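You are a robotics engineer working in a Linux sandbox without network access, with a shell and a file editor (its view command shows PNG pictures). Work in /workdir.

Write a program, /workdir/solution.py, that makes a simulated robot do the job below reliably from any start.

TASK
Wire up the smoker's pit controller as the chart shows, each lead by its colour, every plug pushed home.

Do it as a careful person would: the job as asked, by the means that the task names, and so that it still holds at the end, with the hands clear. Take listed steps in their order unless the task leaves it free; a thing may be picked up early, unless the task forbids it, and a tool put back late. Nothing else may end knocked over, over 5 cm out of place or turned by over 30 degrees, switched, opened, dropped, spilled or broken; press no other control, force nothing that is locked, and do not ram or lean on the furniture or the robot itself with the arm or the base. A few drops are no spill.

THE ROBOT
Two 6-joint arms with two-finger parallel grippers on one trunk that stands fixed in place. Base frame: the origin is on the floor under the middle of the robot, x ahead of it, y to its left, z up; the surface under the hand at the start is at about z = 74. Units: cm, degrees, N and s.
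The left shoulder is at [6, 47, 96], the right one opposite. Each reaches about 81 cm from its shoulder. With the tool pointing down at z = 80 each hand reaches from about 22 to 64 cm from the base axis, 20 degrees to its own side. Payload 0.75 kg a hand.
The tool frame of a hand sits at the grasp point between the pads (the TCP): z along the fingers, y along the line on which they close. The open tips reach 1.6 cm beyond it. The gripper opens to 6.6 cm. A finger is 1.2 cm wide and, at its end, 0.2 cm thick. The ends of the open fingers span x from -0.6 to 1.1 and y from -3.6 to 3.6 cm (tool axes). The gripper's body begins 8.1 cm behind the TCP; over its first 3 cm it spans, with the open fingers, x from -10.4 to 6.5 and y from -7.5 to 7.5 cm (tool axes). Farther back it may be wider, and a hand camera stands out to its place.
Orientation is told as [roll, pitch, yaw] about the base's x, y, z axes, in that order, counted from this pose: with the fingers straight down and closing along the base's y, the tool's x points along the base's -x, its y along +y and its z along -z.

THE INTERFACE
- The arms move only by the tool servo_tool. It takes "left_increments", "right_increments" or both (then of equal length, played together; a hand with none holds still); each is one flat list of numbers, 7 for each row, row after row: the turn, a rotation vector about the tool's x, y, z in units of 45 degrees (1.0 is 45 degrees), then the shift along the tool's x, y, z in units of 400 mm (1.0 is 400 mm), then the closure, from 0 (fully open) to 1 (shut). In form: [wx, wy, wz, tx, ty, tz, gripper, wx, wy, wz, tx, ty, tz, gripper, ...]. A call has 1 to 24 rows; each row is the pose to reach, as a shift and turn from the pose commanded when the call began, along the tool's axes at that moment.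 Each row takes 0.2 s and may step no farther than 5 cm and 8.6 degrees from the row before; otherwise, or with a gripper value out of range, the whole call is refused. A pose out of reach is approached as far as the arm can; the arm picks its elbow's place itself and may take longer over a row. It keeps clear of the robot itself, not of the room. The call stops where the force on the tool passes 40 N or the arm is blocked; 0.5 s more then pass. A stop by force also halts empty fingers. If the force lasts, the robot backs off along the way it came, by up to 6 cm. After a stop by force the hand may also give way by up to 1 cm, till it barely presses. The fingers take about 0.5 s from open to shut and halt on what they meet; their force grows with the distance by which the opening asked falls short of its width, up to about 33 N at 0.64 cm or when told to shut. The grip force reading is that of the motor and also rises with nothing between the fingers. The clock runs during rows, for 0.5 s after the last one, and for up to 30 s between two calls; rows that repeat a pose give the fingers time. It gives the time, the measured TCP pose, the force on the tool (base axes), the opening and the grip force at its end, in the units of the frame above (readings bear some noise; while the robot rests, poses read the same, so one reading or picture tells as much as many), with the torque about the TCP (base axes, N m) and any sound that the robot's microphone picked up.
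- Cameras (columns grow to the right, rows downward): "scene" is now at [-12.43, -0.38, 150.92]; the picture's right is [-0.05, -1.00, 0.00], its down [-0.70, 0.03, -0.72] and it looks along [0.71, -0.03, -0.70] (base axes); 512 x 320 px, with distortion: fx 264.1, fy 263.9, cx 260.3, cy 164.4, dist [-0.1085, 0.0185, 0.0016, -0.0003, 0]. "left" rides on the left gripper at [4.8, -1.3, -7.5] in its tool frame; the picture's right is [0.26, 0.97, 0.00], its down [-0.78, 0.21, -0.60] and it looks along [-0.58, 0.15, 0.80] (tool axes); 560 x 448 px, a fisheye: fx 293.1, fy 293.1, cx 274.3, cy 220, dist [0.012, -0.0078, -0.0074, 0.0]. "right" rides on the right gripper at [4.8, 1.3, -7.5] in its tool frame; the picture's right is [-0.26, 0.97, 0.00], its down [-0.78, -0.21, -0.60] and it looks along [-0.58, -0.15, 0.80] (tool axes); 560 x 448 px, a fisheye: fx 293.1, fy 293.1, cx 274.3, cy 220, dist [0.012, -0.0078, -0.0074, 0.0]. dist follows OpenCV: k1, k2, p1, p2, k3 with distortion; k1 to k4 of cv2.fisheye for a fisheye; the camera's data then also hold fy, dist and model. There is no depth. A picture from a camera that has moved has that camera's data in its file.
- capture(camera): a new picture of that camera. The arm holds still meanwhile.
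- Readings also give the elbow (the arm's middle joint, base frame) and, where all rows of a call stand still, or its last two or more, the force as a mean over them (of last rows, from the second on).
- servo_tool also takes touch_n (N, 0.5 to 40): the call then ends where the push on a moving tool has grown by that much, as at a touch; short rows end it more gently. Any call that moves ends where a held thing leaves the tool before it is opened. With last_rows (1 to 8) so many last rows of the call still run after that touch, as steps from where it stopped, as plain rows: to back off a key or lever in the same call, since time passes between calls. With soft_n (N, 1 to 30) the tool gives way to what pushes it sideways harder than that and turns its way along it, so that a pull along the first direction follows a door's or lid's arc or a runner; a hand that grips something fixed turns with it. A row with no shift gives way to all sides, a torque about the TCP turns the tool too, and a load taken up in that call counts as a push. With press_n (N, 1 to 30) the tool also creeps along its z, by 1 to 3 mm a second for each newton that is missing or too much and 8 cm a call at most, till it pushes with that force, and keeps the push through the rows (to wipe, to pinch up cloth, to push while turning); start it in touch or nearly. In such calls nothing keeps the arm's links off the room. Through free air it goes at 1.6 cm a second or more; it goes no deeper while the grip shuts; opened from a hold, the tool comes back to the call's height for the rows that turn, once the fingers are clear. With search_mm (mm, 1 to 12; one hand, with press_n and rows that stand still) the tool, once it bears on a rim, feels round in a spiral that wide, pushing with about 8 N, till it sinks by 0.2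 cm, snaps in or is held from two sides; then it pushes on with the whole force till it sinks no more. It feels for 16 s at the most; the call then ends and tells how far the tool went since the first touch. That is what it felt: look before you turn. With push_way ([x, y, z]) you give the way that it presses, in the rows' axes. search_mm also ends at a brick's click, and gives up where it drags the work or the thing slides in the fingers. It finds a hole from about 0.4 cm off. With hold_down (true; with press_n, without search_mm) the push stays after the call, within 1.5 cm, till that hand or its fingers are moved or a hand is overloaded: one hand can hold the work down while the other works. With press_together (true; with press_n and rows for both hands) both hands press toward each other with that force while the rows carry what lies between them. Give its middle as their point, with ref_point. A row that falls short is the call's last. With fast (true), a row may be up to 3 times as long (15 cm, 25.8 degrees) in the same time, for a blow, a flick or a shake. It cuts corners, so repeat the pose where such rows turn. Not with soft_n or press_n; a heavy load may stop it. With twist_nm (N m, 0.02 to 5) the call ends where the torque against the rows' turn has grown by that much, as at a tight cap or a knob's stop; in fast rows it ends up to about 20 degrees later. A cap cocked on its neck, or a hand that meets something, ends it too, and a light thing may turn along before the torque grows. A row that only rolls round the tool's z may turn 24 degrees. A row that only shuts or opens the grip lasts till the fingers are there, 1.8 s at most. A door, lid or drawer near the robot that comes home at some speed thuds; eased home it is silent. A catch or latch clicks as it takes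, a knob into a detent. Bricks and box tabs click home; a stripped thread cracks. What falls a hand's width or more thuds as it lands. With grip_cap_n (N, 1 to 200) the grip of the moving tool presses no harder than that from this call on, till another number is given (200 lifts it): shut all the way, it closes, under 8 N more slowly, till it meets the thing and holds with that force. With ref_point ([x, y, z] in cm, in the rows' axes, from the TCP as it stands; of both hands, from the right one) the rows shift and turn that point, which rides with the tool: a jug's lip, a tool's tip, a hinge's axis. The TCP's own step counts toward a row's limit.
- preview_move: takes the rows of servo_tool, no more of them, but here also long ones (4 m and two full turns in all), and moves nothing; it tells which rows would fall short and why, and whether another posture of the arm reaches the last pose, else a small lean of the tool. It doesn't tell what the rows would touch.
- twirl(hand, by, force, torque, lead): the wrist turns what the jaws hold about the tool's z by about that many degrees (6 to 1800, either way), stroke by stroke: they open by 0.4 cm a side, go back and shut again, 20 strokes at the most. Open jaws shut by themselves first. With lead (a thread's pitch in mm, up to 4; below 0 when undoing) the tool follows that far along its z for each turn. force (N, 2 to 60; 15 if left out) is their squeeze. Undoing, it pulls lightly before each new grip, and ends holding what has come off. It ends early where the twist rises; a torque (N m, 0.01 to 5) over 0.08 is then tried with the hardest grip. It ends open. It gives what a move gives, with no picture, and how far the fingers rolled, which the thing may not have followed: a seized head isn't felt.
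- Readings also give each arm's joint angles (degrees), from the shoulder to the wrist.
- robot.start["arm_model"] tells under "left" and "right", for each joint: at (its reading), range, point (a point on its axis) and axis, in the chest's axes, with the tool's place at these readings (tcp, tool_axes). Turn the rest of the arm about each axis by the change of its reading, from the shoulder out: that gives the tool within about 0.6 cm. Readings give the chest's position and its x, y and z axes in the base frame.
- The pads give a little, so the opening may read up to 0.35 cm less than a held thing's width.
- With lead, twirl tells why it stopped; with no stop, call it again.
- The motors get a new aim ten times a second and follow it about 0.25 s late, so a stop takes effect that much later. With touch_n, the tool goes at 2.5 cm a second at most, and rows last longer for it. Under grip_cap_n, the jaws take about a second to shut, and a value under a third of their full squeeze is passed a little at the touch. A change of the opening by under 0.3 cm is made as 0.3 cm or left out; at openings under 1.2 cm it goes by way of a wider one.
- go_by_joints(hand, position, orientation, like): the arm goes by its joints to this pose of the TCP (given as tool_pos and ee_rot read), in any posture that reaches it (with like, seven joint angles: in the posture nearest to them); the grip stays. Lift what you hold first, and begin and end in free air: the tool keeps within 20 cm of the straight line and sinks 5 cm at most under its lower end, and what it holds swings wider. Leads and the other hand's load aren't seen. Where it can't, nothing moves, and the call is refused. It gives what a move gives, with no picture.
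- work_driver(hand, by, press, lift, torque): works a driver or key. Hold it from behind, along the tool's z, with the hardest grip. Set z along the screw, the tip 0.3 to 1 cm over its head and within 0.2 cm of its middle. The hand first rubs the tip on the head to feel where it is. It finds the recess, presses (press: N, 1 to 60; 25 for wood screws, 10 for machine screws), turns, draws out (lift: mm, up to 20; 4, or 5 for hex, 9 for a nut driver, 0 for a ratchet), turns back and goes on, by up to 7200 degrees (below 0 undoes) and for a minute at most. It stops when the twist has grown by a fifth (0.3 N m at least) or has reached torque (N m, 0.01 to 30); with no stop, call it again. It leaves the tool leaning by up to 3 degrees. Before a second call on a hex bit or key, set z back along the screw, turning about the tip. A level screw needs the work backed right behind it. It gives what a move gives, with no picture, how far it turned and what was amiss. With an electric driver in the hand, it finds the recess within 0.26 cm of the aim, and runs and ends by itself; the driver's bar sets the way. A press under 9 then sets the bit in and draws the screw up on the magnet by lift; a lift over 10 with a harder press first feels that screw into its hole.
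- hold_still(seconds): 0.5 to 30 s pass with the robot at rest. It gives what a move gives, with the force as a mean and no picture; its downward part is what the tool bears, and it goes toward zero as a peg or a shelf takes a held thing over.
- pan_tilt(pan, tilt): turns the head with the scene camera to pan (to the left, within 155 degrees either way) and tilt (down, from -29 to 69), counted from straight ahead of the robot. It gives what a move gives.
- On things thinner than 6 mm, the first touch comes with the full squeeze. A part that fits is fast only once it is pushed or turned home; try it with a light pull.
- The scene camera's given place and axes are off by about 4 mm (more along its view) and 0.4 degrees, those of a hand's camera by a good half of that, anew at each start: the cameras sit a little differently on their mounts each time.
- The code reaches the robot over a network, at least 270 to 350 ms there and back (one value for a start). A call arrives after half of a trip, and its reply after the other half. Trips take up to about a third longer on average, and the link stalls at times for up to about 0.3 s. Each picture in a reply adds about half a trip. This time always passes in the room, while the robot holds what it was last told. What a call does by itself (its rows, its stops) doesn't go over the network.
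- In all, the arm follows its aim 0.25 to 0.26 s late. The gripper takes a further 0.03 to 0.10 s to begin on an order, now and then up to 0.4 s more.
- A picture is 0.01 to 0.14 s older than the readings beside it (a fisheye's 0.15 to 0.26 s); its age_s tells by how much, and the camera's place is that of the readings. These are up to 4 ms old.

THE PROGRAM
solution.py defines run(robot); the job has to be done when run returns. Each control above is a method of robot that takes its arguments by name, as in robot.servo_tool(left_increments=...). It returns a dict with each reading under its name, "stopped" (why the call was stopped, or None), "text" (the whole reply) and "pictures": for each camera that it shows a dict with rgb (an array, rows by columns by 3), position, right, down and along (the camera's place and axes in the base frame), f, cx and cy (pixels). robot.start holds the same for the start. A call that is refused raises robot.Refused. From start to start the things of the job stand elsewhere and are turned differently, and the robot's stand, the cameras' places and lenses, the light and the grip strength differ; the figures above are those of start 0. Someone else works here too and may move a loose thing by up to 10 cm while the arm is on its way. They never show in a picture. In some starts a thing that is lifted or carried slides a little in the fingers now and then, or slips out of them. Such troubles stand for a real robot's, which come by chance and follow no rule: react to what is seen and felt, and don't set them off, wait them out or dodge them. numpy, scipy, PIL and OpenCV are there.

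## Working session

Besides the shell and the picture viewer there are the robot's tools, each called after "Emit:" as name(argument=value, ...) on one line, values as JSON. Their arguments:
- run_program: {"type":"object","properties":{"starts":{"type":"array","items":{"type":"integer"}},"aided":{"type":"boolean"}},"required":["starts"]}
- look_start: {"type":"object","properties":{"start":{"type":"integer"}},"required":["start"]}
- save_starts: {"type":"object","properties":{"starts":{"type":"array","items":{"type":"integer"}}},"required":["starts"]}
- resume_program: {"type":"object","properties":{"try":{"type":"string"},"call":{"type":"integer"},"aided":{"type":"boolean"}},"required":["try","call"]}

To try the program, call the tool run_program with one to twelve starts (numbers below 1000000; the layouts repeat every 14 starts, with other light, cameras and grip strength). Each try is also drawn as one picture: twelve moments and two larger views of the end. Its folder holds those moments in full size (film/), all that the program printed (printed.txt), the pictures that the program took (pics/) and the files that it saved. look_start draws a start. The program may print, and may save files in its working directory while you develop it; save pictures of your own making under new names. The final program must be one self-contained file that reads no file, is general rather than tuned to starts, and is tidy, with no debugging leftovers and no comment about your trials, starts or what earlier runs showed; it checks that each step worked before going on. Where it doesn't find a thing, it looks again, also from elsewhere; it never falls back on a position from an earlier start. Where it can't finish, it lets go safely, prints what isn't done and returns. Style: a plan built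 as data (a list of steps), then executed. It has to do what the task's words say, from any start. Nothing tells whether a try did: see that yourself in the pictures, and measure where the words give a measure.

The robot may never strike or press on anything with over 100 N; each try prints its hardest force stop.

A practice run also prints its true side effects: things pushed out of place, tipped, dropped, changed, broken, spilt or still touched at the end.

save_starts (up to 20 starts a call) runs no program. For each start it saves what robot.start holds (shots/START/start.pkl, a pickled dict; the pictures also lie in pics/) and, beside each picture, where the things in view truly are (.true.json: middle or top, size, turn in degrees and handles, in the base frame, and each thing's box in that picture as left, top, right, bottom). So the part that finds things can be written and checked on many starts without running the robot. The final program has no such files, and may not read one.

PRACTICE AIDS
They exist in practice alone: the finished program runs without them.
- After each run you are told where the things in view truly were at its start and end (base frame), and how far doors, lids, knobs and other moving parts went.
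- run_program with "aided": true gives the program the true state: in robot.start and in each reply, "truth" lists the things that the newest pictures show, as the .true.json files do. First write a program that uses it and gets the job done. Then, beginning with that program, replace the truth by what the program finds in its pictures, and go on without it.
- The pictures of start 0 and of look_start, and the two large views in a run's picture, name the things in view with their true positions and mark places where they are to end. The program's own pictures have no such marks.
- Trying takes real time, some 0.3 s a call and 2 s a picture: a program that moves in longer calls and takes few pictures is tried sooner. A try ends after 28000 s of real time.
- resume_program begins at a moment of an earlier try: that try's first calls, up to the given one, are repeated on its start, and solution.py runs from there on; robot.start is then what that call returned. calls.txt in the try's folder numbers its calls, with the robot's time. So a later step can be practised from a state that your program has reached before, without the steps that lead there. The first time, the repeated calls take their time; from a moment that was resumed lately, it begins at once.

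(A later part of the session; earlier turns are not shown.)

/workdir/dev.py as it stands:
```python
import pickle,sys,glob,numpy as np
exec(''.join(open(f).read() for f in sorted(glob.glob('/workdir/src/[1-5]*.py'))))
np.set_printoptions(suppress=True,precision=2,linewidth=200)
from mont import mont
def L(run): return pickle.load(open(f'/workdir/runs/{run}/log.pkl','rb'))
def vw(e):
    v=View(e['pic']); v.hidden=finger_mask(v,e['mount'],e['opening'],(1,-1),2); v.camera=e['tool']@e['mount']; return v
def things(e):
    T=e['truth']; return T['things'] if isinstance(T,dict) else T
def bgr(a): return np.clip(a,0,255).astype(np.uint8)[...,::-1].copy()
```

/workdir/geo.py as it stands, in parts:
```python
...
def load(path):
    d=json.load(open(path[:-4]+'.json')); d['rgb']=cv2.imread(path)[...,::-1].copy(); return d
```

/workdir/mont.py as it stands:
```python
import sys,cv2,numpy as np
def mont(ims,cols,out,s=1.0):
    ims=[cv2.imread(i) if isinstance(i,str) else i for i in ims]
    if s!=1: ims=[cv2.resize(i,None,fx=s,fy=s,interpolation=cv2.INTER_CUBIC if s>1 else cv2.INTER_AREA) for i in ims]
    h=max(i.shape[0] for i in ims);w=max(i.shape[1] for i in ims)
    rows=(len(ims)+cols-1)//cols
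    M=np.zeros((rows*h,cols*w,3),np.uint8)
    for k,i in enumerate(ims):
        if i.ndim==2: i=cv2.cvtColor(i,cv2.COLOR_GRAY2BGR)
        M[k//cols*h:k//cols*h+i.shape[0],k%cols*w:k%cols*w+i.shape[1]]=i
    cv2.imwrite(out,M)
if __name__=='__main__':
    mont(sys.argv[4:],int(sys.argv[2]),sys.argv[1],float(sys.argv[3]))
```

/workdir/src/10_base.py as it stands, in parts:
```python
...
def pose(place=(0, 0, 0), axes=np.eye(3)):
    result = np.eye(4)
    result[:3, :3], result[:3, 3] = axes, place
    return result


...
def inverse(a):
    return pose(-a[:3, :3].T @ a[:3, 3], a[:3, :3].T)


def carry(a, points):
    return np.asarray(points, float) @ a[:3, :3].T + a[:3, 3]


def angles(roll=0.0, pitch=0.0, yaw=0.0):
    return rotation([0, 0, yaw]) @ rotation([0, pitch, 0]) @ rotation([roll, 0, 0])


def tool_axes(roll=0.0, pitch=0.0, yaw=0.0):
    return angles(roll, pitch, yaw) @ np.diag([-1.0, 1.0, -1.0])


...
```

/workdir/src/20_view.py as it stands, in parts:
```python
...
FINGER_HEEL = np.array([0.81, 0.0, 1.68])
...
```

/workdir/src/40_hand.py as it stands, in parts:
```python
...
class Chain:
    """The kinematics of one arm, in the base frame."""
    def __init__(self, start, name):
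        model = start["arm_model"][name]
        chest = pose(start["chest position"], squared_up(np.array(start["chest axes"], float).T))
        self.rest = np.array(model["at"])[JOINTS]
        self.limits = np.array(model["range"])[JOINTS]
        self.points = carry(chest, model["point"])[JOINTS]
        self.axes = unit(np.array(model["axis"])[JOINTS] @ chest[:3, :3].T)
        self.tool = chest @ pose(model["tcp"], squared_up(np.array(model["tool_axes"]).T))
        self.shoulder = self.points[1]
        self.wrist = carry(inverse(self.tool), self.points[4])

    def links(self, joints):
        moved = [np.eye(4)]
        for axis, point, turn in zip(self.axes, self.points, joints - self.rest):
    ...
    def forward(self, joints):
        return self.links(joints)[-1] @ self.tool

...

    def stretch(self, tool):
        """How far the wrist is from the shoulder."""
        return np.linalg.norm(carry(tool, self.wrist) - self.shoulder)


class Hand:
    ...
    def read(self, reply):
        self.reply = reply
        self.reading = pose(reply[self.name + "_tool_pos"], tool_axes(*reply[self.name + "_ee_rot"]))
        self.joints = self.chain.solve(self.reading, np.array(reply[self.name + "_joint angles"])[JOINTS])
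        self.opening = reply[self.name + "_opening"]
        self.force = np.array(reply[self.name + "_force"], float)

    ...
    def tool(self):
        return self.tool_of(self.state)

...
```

```bash
cd /workdir; python3 - <<'E'
s=open('/workdir/src/40_hand.py').read()
s=s.replace('''        self.wrist = carry(inverse(self.tool), self.points[4])
''','''        self.wrist = carry(inverse(self.tool), self.points[4])
        self.lengths = np.linalg.norm(self.points[[2, 4]] - self.points[[1, 2]], axis=1)
        self.zero = self.rest[:3] - self.arm_angles(self.points[4])
''')
s=s.replace('''    def stretch(self, tool):
        """How far the wrist''','''    def arm_angles(self, wrist):
        """The arm's bearing to the right, the upper arm's lean and the elbow's bend, for a place of the wrist."""
        way, (upper, lower) = wrist - self.shoulder, self.lengths
        span = min(np.linalg.norm(way), upper + lower - 1e-6)
        lean = np.arctan2(np.hypot(*way[:2]), way[2]) - np.arccos((span ** 2 + upper ** 2 - lower ** 2) / (2 * span * upper))
        bend = np.arccos((span ** 2 - upper ** 2 - lower ** 2) / (2 * upper * lower))
        return np.degrees([-np.arctan2(way[1], way[0]), lean, bend])

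    def posture(self, tool):
        """The joint angles for a tool pose, with the wrist bent the usual way."""
        arm = self.arm_angles(carry(tool, self.wrist))
        frame = angles(pitch=arm[1] + arm[2] - 90, yaw=-arm[0])
        (xz, yz, zz), (xx, xy) = tool[:3, 2] @ frame, frame[:, 0] @ tool[:3, :2]
        return np.r_[arm + self.zero, np.degrees([np.arctan2(-yz, -zz), np.arccos(xz), np.arctan2(xy, -xx)])]

    def stretch(self, tool):
        """How far the wrist''')
open('/workdir/src/40_hand.py','w').write(s)
E
python3 - <<'E'
from dev import *
st=pickle.load(open('shots/0/start.pkl','rb'))
CH={n:Chain(st,n) for n in('left','right')}
for q in ([18.8,27,112,-37.6,18,48.1],[-30,10,90,60,70,-100]):
    for c in CH.values(): print(c.posture(c.forward(np.array(q,float))),q,c.lengths)
def grip(p):
    axes=tool_axes(pitch=-p); return pose(np.array([-0.35,0,-.53])-axes@FINGER_HEEL,axes)
for s in range(14,26):
    e=L(f'009_start{s}')[0];o=[]
    for t in things(e):
        if t['name'] in('yellow plug','black plug'):
            c=CH['left' if t['centre'][1]>0 else 'right'];P=pose(t['centre'],angles(yaw=t['yaw']+90))
            o.append('%s '%np.round(t['centre'][:2]).astype(int)+'/'.join('%d,%d'%tuple(c.posture(P@grip(p))[3:5]) for p in (26,32)))
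    print(s,' | '.join(o))
for x in (49.6,55.5):
  for y in (0,10,20,30,37):
    print(x,y,[(p,r,*CH['left'].posture(T)[3:].round().astype(int).tolist(),round(float(CH['left'].stretch(T)))) for p,r in((26,0),(32,0),(40,0),(30,-15)) for T in [pose([x-1.4,y,78.5],angles(roll=r))@grip(p)]])
E
```

```text
[ 18.8   27.   112.   -37.69  17.98 -48.23] [18.8, 27, 112, -37.6, 18, 48.1] [30.58 30.  ]
[102.96  27.   112.01  37.71  17.97  48.24] [18.8, 27, 112, -37.6, 18, 48.1] [30.59 29.99]
[-30.01  10.    90.01  60.04  70.01  99.97] [-30, 10, 90, 60, 70, -100] [30.58 30.  ]
[151.78  10.02  89.97 -60.04  70.03 -99.96] [-30, 10, 90, 60, 70, -100] [30.59 29.99]
14 [43 45] -78,16/-101,21 | [47 36] -52,26/-69,27 | [ 49 -21] 38,36/51,35 | [ 46 -30] 51,24/70,25
15 [38 34] -93,14/-117,20 | [39 24] -59,22/-79,24 | [ 44 -33] 76,6/135,12 | [ 45 -43] -107,1/-169,11
16 [38 34] -61,27/-72,31 | [43 25] -43,37/-53,39 | [ 40 -34] 151,5/167,15 | [ 43 -43] -115,7/-147,15
17 [37 36] -69,24/-82,28 | [42 27] -48,33/-59,35 | [ 41 -28] 83,5/142,12 | [ 44 -38] -105,2/-163,11
18 [44 38] 105,3/158,12 | [40 28] -93,4/-148,12 | [ 40 -28] 65,20/85,24 | [ 38 -38] 104,14/124,21
19 [44 43] -91,8/-131,15 | [46 33] -60,17/-88,19 | [ 41 -22] 42,39/51,41 | [ 36 -31] 57,29/67,33
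20 [42 36] -127,3/-162,13 | [38 29] -101,9/-135,16 | [ 48 -36] 35,5/148,7 | [ 49 -46] -42,6/-133,7
21 [45 43] -78,12/-112,17 | [47 33] -53,21/-75,22 | [ 42 -26] 48,32/60,34 | [ 38 -35] 71,22/86,27
22 [48 37] 52,10/108,10 | [44 28] 19,2/170,7 | [ 39 -31] 78,16/101,21 | [ 38 -41] 127,11/144,21
23 [45 39] 85,1/165,10 | [43 29] -73,6/-137,11 | [ 48 -26] 45,22/68,21 | [ 48 -36] 58,12/100,14
24 [34 23] -46,36/-54,40 | [38 14] -36,47/-43,49 | [ 39 -24] 73,10/114,14 | [ 42 -33] 127,3/163,13
25 [34 35] -66,26/-76,31 | [39 26] -47,35/-56,38 | [ 37 -28] 85,14/111,20 | [ 38 -38] 139,10/154,20
49.6 0 [(26, 0, -24, 60, -65, 58), (32, 0, -33, 55, -72, 56), (40, 0, -45, 51, -84, 55), (30, -15, -28, 34, -77, 53)]
49.6 10 [(26, 0, -29, 43, -67, 50), (32, 0, -40, 39, -79, 48), (40, 0, -58, 37, -97, 47), (30, -15, -35, 20, -79, 45)]
49.6 20 [(26, 0, -33, 30, -66, 43), (32, 0, -50, 27, -83, 41), (40, 0, -76, 27, -110, 39), (30, -15, -40, 9, -77, 39)]
49.6 30 [(26, 0, -36, 20, -59, 37), (32, 0, -63, 17, -87, 35), (40, 0, -104, 20, -129, 33), (30, -15, 60, 2, 35, 34)]
49.6 37 [(26, 0, -32, 14, -46, 35), (32, 0, -76, 10, -91, 33), (40, 0, -131, 16, -148, 30), (30, -15, 92, 8, 76, 32)]
55.5 0 [(26, 0, -20, 75, -53, 61), (32, 0, -28, 63, -60, 60), (40, 0, -40, 54, -72, 58), (30, -15, -20, 40, -64, 57)]
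55.5 10 [(26, 0, -24, 47, -57, 54), (32, 0, -34, 42, -67, 52), (40, 0, -51, 37, -84, 51), (30, -15, -22, 24, -62, 50)]
55.5 20 [(26, 0, -26, 34, -54, 47), (32, 0, -40, 29, -68, 46), (40, 0, -66, 26, -95, 44), (30, -15, -15, 14, -48, 44)]
55.5 30 [(26, 0, -25, 24, -44, 43), (32, 0, -45, 18, -65, 41), (40, 0, -89, 17, -109, 38), (30, -15, 24, 9, 1, 40)]
55.5 37 [(26, 0, -19, 19, -31, 40), (32, 0, -43, 12, -55, 38), (40, 0, -114, 11, -127, 36), (30, -15, 53, 11, 38, 38)]
```

```bash
cd /workdir && ls && cat build.sh && wc -l src/*.py *.py && cat src/10_base.py
```

```text
__pycache__
an1.py
an2.py
an3.py
an4.py
an5.py
ba0.py
ba1.pkl
ba1.py
ba2.pkl
ba2.py
build.sh
dev.py
dev_hooks.py
exp1.py
exp2.py
exp3.py
exp4.py
exp_lib.py
fing0.py
fing1.pkl
fing1.py
geo.py
kin.py
lib0.py
mont.py
ortho.py
pics
plot.py
plugfit0.py
runs
shots
show.py
solution.py
src
start0
t1.py
t2.py
t3.py
trk.py
v
#!/bin/bash
cd /workdir; cat src/*.py "$@" > solution.py; python3 -m py_compile solution.py
   110 src/10_base.py
   195 src/20_view.py
   145 src/30_plug.py
   243 src/40_hand.py
    19 src/50_scene.py
     9 an1.py
    26 an2.py
    15 an3.py
    16 an4.py
    22 an5.py
    34 ba0.py
    54 ba1.py
    33 ba2.py
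    10 dev.py
    40 dev_hooks.py
    63 exp1.py
    44 exp2.py
    19 exp3.py
    19 exp4.py
    44 exp_lib.py
    18 fing0.py
    40 fing1.py
    36 geo.py
    26 kin.py
    25 lib0.py
    13 mont.py
    18 ortho.py
    11 plot.py
    52 plugfit0.py
     8 show.py
   702 solution.py
    13 t1.py
    24 t2.py
    12 t3.py
    66 trk.py
  2224 total
import functools

import cv2
import numpy as np
from scipy import ndimage
from scipy.spatial.transform import Rotation

# Lengths are in cm and angles in degrees. Poses are 4 x 4 matrices.
# The board frame has its origin in the controller's MEAT socket, x into the
# sockets, y to the left and z up.

# What the chart asks for: the two sockets that each lead joins.
CHART = {
    "red": ("battery OUT", "controller POWER"),
    "yellow": ("hub PIT", "controller PIT"),
    "green": ("hub MEAT", "controller MEAT"),
    "black": ("blower FAN", "controller FAN"),
    "blue": ("damper MOTOR", "controller DAMPER"),
}

# The build of the board.
SOCKET_Y = {
    "battery OUT": 30.69, "hub PIT": 21.84, "hub MEAT": 17.42,
    "controller POWER": 8.48, "controller PIT": 4.24, "controller MEAT": 0.0,
    "controller FAN": -4.24, "controller DAMPER": -8.48,
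    "blower FAN": -19.19, "damper MOTOR": -32.32,
}
SOCKET_HEIGHT = 78.5
TABLE = -4.5
PLATE = 1.04
CASE_SPANS = [(28.3, 38.0), (15.2, 24.2), (-10.9, 10.9), (-23.7, -14.8), (-36.3, -28.5)]

# The build of the plugs. A plug's frame lies in the middle of its body, x towards its tip.
BODY_LENGTH, BODY_HEIGHT, BOOT_LENGTH = 2.8, 1.3, 0.9
LYING_HEIGHT = TABLE + BODY_HEIGHT / 2
BODY_WIDTH = {"red": 1.3, "yellow": 1.3, "green": 1.3, "black": 1.3, "blue": 1.6}
PIN_LENGTH = {"red": 0.9, "yellow": 1.4, "green": 1.4, "black": 0.9, "blue": 1.3}


# ---------------------------------------------------------------- poses

def rotation(vector):
    return cv2.Rodrigues(np.radians(np.asarray(vector, float)))[0]


def rotation_vector(matrix):
    skew = np.array([matrix[2, 1] - matrix[1, 2], matrix[0, 2] - matrix[2, 0], matrix[1, 0] - matrix[0, 1]]) / 2
    sine, cosine = np.linalg.norm(skew), (np.trace(matrix) - 1) / 2
    if cosine < -0.9:
        return np.degrees(cv2.Rodrigues(np.ascontiguousarray(matrix))[0].ravel())
    return np.degrees(skew * np.arctan2(sine, cosine) / max(sine, 1e-12))


def pose(place=(0, 0, 0), axes=np.eye(3)):
    result = np.eye(4)
    result[:3, :3], result[:3, 3] = axes, place
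    return result


def motion(six):
    """The pose of a shift (three numbers) and a rotation vector (three more)."""
    return pose(six[:3], rotation(six[3:]))


def difference(a, b):
    """The six numbers for which a @ motion(them) is b."""
    step = inverse(a) @ b
    return np.r_[step[:3, 3], rotation_vector(step[:3, :3])]


def inverse(a):
    return pose(-a[:3, :3].T @ a[:3, 3], a[:3, :3].T)


def carry(a, points):
    return np.asarray(points, float) @ a[:3, :3].T + a[:3, 3]


def angles(roll=0.0, pitch=0.0, yaw=0.0):
    return rotation([0, 0, yaw]) @ rotation([0, pitch, 0]) @ rotation([roll, 0, 0])


def tool_axes(roll=0.0, pitch=0.0, yaw=0.0):
    return angles(roll, pitch, yaw) @ np.diag([-1.0, 1.0, -1.0])


def squared_up(matrix):
    u, _, vt = np.linalg.svd(matrix)
    return u @ vt


def unit(vectors):
    return vectors / np.maximum(np.linalg.norm(vectors, axis=-1, keepdims=True), 1e-9)


def heading(a):
    return np.degrees(np.arctan2(a[1, 0], a[0, 0]))


def distance(a, b):
    return np.linalg.norm(a[:3, 3] - b[:3, 3])


def wrapped(angle):
    return (angle + 180) % 360 - 180


class Trouble(Exception):
    """A step did not work."""
```

```bash
cd /workdir && cat src/20_view.py src/30_plug.py
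```

```text
# ---------------------------------------------------------------- pictures

class View:
    """One picture with its lens."""

    def __init__(self, picture):
        self.rgb = cv2.GaussianBlur(picture["rgb"].astype(np.float32), (0, 0), 0.7)
        self.size = np.array(self.rgb.shape[1::-1])
        self.focal = np.array([picture["f"], picture.get("fy", picture["f"])])
        self.centre = np.array([picture["cx"], picture["cy"]])
        self.dist = np.asarray(picture.get("dist", np.zeros(5)), float)
        self.fisheye = picture.get("model") == "fisheye"
        axes = np.column_stack([picture["right"], picture["down"], picture["along"]])
        self.camera = self.given = pose(picture["position"], squared_up(axes))
        self.hidden = np.zeros(self.rgb.shape[:2], np.uint8)

    def colours(self):
        return colour_channels(self)

    def pixels(self, points):
        """Where points, given in the camera's frame, lie in the picture."""
        k = self.dist
        if self.fisheye:
            radius = np.hypot(points[..., 0], points[..., 1]) + 1e-9
            theta = np.minimum(np.arctan2(radius, points[..., 2]), 1.4)
            bent = theta * np.polyval([k[3], k[2], k[1], k[0], 1], theta ** 2)
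            flat = points[..., :2] * (bent / radius)[..., None]
        else:
            x, y = points[..., 0] / points[..., 2], points[..., 1] / points[..., 2]
            r2 = x * x + y * y
            gain = np.polyval([k[4], k[1], k[0], 1], r2)
            flat = np.stack([x * gain + 2 * k[2] * x * y + k[3] * (r2 + 2 * x * x),
                             y * gain + 2 * k[3] * x * y + k[2] * (r2 + 2 * y * y)], -1)
        return flat * self.focal + self.centre

    def shows(self, uv, margin=3, hidden=None):
        """Which pixels lie within the picture and are not hidden."""
        inside = ((uv > margin) & (uv < self.size - 1 - margin)).all(-1)
        if self.fisheye:
            inside &= np.linalg.norm(uv - self.centre, axis=-1) < 1.03 * self.focal[0] - margin
        index = np.clip(np.round(uv).astype(int), 0, self.size - 1)
        return inside & ((self.hidden if hidden is None else hidden)[index[..., 1], index[..., 0]] == 0)

    def shadow(self, corners):
        """The mask of a convex solid whose corners are given in the camera's frame."""
        corners = np.asarray(corners)
        rays = unit(corners)
        axis = unit(rays.mean(0))
        across = unit(np.cross(axis, [0, 1, 0]))
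        flat = rays @ np.column_stack([across, np.cross(axis, across)]) / np.maximum(rays @ axis, 0.05)[:, None]
        ring = corners[cv2.convexHull(flat.astype(np.float32), returnPoints=False)[:, 0]]
        share = np.linspace(0, 1, 8, endpoint=False)[None, :, None]
        rim = ring[:, None] * (1 - share) + np.roll(ring, -1, 0)[:, None] * share
        mask = np.zeros_like(self.hidden)
        return cv2.fillPoly(mask, [np.round(self.pixels(rim.reshape(-1, 3))).astype(np.int32)], 1)


def top_view(view, image, xs, ys, z):
    """An image of the view as laid on the level plane at height z, with rows along xs and columns along ys."""
    x, y = np.meshgrid(xs, ys, indexing="ij")
    uv = view.pixels(carry(inverse(view.camera), np.stack([x, y, np.full_like(x, z)], -1))).astype(np.float32)
    return cv2.remap(image, uv[..., 0], uv[..., 1], cv2.INTER_LINEAR), view.shows(uv)


class Outline:
    """Points on the edges of a thing. Across each, its channel rises towards `rise`."""

    def __init__(self):
        self.rows = np.zeros((0, 11))

    def line(self, a, b, rise, count, channel=0, noise=0.5):
        a, b = np.array(a, float), np.array(b, float)
        points = a + np.outer((np.arange(count) + 0.5) / count, b - a)
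        rest = np.tile(np.r_[unit(b - a), rise, channel, noise], (count, 1))
        self.rows = np.vstack([self.rows, np.hstack([points, rest])])

    def panel(self, y0, y1, z0, z1, corner, counts, channel=0, sign=1):
        """A rectangle on the front of the board."""
        for z, way in ((z0, sign), (z1, -sign)):
            self.line([0, y0 + corner, z], [0, y1 - corner, z], [0, 0, way], counts[0], channel)
        for y, way in ((y0, sign), (y1, -sign)):
            self.line([0, y, z0 + corner], [0, y, z1 - corner], [0, way, 0], counts[1], channel)


def find_edges(view, channels, seen, rows, reach, hidden):
    """Looks across each outline point for its edge. `seen` is the thing's pose in the camera's frame."""
    uv = view.pixels(carry(seen, rows[:, :3]))
    along = unit(view.pixels(carry(seen, rows[:, :3] + 0.1 * rows[:, 3:6])) - uv)
    across = np.column_stack([-along[:, 1], along[:, 0]])
    rise = ((view.pixels(carry(seen, rows[:, :3] + 0.1 * rows[:, 6:9])) - uv) * across).sum(1)
    across *= np.sign(rise)[:, None]
    usable = view.shows(uv, 5, hidden) & (np.abs(rise) > 0.3)
    rows, uv, along, across = rows[usable], uv[usable], along[usable], across[usable]
    steps = np.arange(-reach - 2, reach + 2.1, 0.5)
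    spread = np.outer(1.6 * rows[:, 10], [-2, -1, 0, 1, 2])
    grid = (uv[:, None, None] + steps[None, :, None, None] * across[:, None, None]
            + spread[:, None, :, None] * along[:, None, None])
    layer = np.broadcast_to(rows[:, 9, None, None], grid.shape[:3])
    profile = ndimage.map_coordinates(channels, [layer, grid[..., 1], grid[..., 0]], order=1, mode="nearest").mean(2)
    slope = profile[:, 6:] - profile[:, :-6]
    before, middle, after, steps = slope[:, :-2], slope[:, 1:-1], slope[:, 2:], steps[4:-4]
    peaks = (middle > before) & (middle >= after) & (middle > 0.55)
    best = np.arange(len(uv)), np.argmax(peaks * np.minimum(middle, 1.5) * np.exp(-0.5 * (steps / reach) ** 2), 1)
    bend = np.minimum(before[best] - 2 * middle[best] + after[best], -1e-6)
    edge = uv + (steps[best[1]] + 0.25 * (before[best] - after[best]) / bend)[:, None] * across
    found = peaks[best] & view.shows(edge, 3, hidden)
    return rows[found], edge[found], across[found], len(rows)


class Fit:
    """Fits the numbers that `place` turns into a thing's pose in the camera's frame to the thing's edges.

    The numbers are expected near zero with the covariance `prior`. `outline(pose)` gives the rows of an Outline.
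    """

    def __init__(self, view, channels, outline, place, prior, reaches, start=None, hidden=None):
        firmness = np.linalg.inv(prior)
        values = np.zeros(len(prior)) if start is None else np.array(start, float)
        for reach in reaches:
            seen = place(values)
            rows, edge, across, self.expected = find_edges(view, channels, seen, outline(seen), reach, hidden)

            def misses(numbers):
                return ((view.pixels(carry(place(numbers), rows[:, :3])) - edge) * across).sum(1)

            miss = misses(values)
            slopes = np.column_stack([(misses(values + 0.01 * e) - miss) / 0.01 for e in np.eye(len(values))])
            for scale in (0.8, 0.5, 0.35, 0.35):
                weight = 1 / (1 + (miss / (scale * reach)) ** 2) ** 2 / (rows[:, 10] * max(1, reach / 3)) ** 2
                information = slopes.T @ (weight[:, None] * slopes) + firmness
                values = values - np.linalg.solve(information, slopes.T @ (weight * miss) + firmness @ values)
                miss = misses(values)
        self.values, self.covariance = values, np.linalg.inv(information)
        self.matched = rows[np.abs(miss) < 2.2 * rows[:, 10]]
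        self.share = len(self.matched) / max(self.expected, 1)
        self.surprise = values @ firmness @ values


# ---------------------------------------------------------------- the board and the fingers

def board_outline():
    outline = Outline()
    for name, y in SOCKET_Y.items():
        outline.panel(y - PLATE, y + PLATE, -PLATE, PLATE, 0.25, (5, 5))
        if name in CHART["blue"]:
            outline.panel(y - 0.64, y + 0.64, -0.45, 0.45, 0.15, (2, 1), sign=-1)
    outline.panel(-2.51, 9.19, 3.51, 7.01, 0.3, (14, 5), channel=1)
    for y in (-4.6, -6.61, -8.62):
        outline.panel(y - 0.86, y + 0.86, 4.22, 6.3, 0.3, (2, 2), channel=1)
    for low, high in CASE_SPANS:
        outline.line([0, low + 0.5, -3.16], [0, high - 0.5, -3.16], [0, 0, -1], int(high - low), 2, 1.0)
    outline.line([-0.53, -39.5, -4.4], [-0.53, 41, -4.4], [0, 0, 1], 64, 2, 1.0)
    return outline.rows


BOARD_OUTLINE = board_outline()
SOCKETS = np.array([[0, y, 0] for y in SOCKET_Y.values()])


def board_channels(view):
    """Channels in which the white plates, the display and the yellowish board stand out."""
    red, green, blue = np.moveaxis(view.rgb, -1, 0)
    return np.stack([view.rgb.min(-1) / 55, np.log(green + 10) / 0.35,
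                     (2 * green - red - blue) / (red + green + blue + 20) / 0.05])


def finger_outline(opening):
    outline = Outline()
    for side in (1, -1):
        def at(x, y, z):
            return [x, side * (y + opening / 2), z]
        outline.line(at(-0.18, 0.0, 1.58), at(-2.15, 0.55, -3.96), [-1, 0, 0], 16)
        outline.line(at(0.82, 0.27, 1.57), at(1.45, 1.53, -1.48), [1, side, 0], 10)
        outline.line(at(0.0, 0.0, 1.635), at(0.65, 0.02, 1.655), [0, -0.3 * side, 1], 3)
    return outline.rows


# A finger as convex parts in the tool's frame, y counted outwards from the pad.
FINGER_PARTS = [
    np.array([[-0.16, 0, 1.63], [0.81, 0, 1.66], [0.78, 0.2, 1.75], [-3.0, 0.78, -6.4], [2.0, 0.6, -5.0],
              [1.9, 2.4, -3.6], [-3.0, 2.6, -6.4]]),
    np.array([[x, y, z] for y in (0.8, 2.7) for x, z in ((2.0, -3.7), (2.7, -4.6), (2.5, -5.5), (1.2, -7.6), (-3.0, -7.6))]),
]
FINGER_HEEL = np.array([0.81, 0.0, 1.68])


def finger_mask(view, mount, opening, sides, margin):
    mask = np.zeros_like(view.hidden)
    for side in sides:
        for part in FINGER_PARTS:
            mask |= view.shadow(carry(inverse(mount), (part + [0, opening / 2, 0]) * [1, side, 1]))
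    return cv2.dilate(mask, np.ones((2 * margin + 1, 2 * margin + 1), np.uint8))


# ---------------------------------------------------------------- plugs in pictures

# Tints are log(red / green) and log(green / blue). A lead's channel rises from 0 to 1 between
# the two shares given of the way from the table's tint to the lead's.
WOOD_TINT = np.array([0.25, 0.28])
LEAD_TINTS = {
    "red": ((1.06, 0.12), 0.15, 0.9),
    "yellow": ((0.2, 1.1), 0.35, 0.95),
    "green": ((-0.64, 0.55), 0.2, 0.9),
    "blue": ((-0.43, -0.53), 0.35, 0.9),
    "black": ((0.04, 0.01), 0.25, 0.85),
}
CELL = 0.15
PLUG_SCORE = 0.36


def rounded_box(length, width, height, radius):
    ways = np.array([[a, b, c] for a in (0, 1) for b in (0, 1) for c in (0, 1) if a + b + c], float)
    corner = np.array([length, width, height]) / 2 - radius + radius * unit(ways)
    return np.vstack([corner * [a, b, c] for a in (-1, 1) for b in (-1, 1) for c in (-1, 1)])


@functools.cache
def plug_parts(colour):
    """The body, the boot and the first bit of cord of a plug, as convex solids."""
    ring = np.radians(np.arange(0, 360, 22.5))
    boot = [[x, radius * np.cos(a), radius * np.sin(a)] for a in ring
            for x, radius in ((-BODY_LENGTH / 2, 0.47), (-BODY_LENGTH / 2 - BOOT_LENGTH, 0.32))]
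    cord = [[x, 0.23 * np.cos(a), 0.23 * np.sin(a)] for a in ring for x in (-2.1, -3.2)]
    return rounded_box(BODY_LENGTH, BODY_WIDTH[colour], BODY_HEIGHT, 0.2), np.array(boot), np.array(cord)


def plug_outline(view, colour, seen):
    """The silhouette of a plug that has the pose `seen` in the camera's frame."""
    outline = Outline()
    parts = plug_parts(colour)
    towards = unit(seen[:3, 3])
    across = unit(np.cross(towards, [0, 1, 0]))
    axes = np.column_stack([across, np.cross(towards, across), towards])

    def flat(points):
        local = carry(seen, points) @ axes
        return (view.focal[0] * local[:, :2] / local[:, 2:]).astype(np.float32)

    rims = [cv2.convexHull(flat(part)) for part in parts]
    for index, part in enumerate(parts[:2]):
        first, corners = len(outline.rows), flat(part)
        ring = cv2.convexHull(corners, returnPoints=False)[:, 0]
        for a, b in zip(ring, np.roll(ring, -1)):
            count = int(np.linalg.norm(corners[a] - corners[b]) / 2.5 + 0.3)
            if count:
                normal = unit(np.cross(part[b] - part[a], part[a] - inverse(seen)[:3, 3]))
                outline.line(part[a], part[b], normal * np.sign(normal @ (part.mean(0) - part[a])), count, 0, 0.6)
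        if len(outline.rows) > first:
            free = [all(cv2.pointPolygonTest(rim, tuple(map(float, point)), True) < -1.5
                        for other, rim in enumerate(rims) if other != index)
                    for point in flat(outline.rows[first:, :3])]
            outline.rows = np.vstack([outline.rows[:first], outline.rows[first:][free]])
    return outline.rows


def colour_channels(view):
    """For each lead a channel that is about 1 on that lead and about 0 on the table and on the other leads."""
    logs = np.log(view.rgb + 12)
    tint = logs[..., :2] - logs[..., 1:]
    level, (red, green, blue) = view.rgb.max(-1), np.moveaxis(view.rgb, -1, 0)
    grid = np.arange(-20, -2, 0.5), np.arange(-12, 12, 0.5) + view.camera[1, 3]
    samples, shown = top_view(view, np.dstack([tint, level]), *grid, TABLE)
    wood = np.median(samples[shown], 0) if shown.sum() > 50 else np.r_[WOOD_TINT, 160]
    tint = tint - np.clip(wood[:2], WOOD_TINT - 0.1, WOOD_TINT + 0.1)
    channels = {}
    for colour, (lead, low, high) in LEAD_TINTS.items():
        way = lead - WOOD_TINT
        along, aside = tint @ way / (way @ way), np.abs(tint @ unit(way[::-1] * [-1, 1]))
        channel = np.clip((along - low) / (high - low), 0, 1) * np.clip(2.5 - aside / (0.1 + 0.12 * way @ way), 0, 1)
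        if colour == "black":
            channel *= np.clip(4 - 1.8 * along, 0, 1) * np.clip(2.6 - 2.6 * level / max(wood[2], 120), 0, 1)
        if colour == "yellow":      # It turns pale in strong light.
            channel = np.maximum(channel, np.clip((green - blue - np.abs(red - green) - 35) / 40, 0, 1))
        channels[colour] = channel.astype(np.float32)
    return channels


def fit_plug(view, colour, expected, spread, reaches, hidden=None):
    """Fits a plug near the pose `expected`; `spread` is the doubt about that pose, along and about the plug's axes."""
    seen = inverse(view.camera) @ expected
    fit = Fit(view, 2.2 * view.colours[colour][None], lambda at: plug_outline(view, colour, at),
              lambda six: seen @ motion(six), np.diag(np.square(spread)), reaches, hidden=hidden)
    return expected @ motion(fit.values), fit


def lying(x, y, yaw):
    return pose([x, y, LYING_HEIGHT], angles(yaw=yaw))


def plug_pattern(colour, plug, eye, size):
    """Weights that add up to 1 on a plug's shape, as seen from `eye` and laid on the table, and to -1 around it."""
    shape = np.zeros((size, size), np.uint8)
    for part in plug_parts(colour):
        points = carry(plug, part)
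        flat = eye + (points - eye) * (eye[2] - LYING_HEIGHT) / (eye[2] - points[:, 2:])
        cells = 16 * ((flat[:, 1::-1] - plug[1::-1, 3]) / CELL + size // 2)
        cv2.fillConvexPoly(shape, cv2.convexHull(np.round(cells).astype(np.int32)), 1, shift=4)
    around = cv2.dilate(shape, cv2.getStructuringElement(cv2.MORPH_ELLIPSE, (9, 9))) - shape
    return (shape / shape.sum() - around / around.sum()).astype(np.float32)


def find_plugs(view, colour):
    """The plugs of this colour that lie on the table, as (score, pose), the clearest first."""
    eye = view.camera[:3, 3]
    reach = 4 + 1.3 * (eye[2] - TABLE)
    xs = np.arange(max(eye[0] - reach, -36), min(eye[0] + 1.5 * reach, -0.6), CELL)
    ys = np.arange(max(eye[1] - reach, -64), min(eye[1] + reach, 64), CELL)
    lead, shown = top_view(view, view.colours[colour], xs, ys, LYING_HEIGHT)
    size, slack = 51, 7
    rim = size // 2 + slack
    lead, shown = np.pad(lead * shown, rim), np.pad(shown, rim)
    thick = cv2.GaussianBlur(lead, (0, 0), 0.45 / CELL)
    peaks = np.argwhere((thick > 0.42) & (thick == ndimage.maximum_filter(thick, int(2 / CELL))))
    found = []
    for row, column in sorted(peaks, key=lambda peak: -thick[tuple(peak)])[:8]:
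        window = np.s_[row - rim:row + rim + 1, column - rim:column + rim + 1]
        x, y = xs[0] + (row - rim) * CELL, ys[0] + (column - rim) * CELL
        best = (0, None, 0)
        for yaw in range(-180, 180, 12):
            pattern = plug_pattern(colour, lying(x, y, yaw), eye, size)
            scores = cv2.matchTemplate(lead[window], pattern, cv2.TM_CCORR)
            i, j = np.unravel_index(np.argmax(scores), scores.shape)
            if scores[i, j] > best[0]:
                either_way = (pattern > 0) | (pattern[::-1, ::-1] > 0)
                in_view = shown[window][i:i + size, j:j + size][either_way].mean()
                best = (scores[i, j], lying(x + (i - slack) * CELL, y + (j - slack) * CELL, yaw), in_view)
        if best[0] > PLUG_SCORE and best[2] > 0.96:
            found.append(best[:2])
    return distinct(found)


def distinct(found):
    """Keeps the clearest of the finds that lie at the same place."""
    kept = []
    for score, plug in sorted(found, key=lambda find: -find[0]):
        if all(distance(plug, other) > 1.6 for _, other in kept):
            kept.append((score, plug))
    return kept
```

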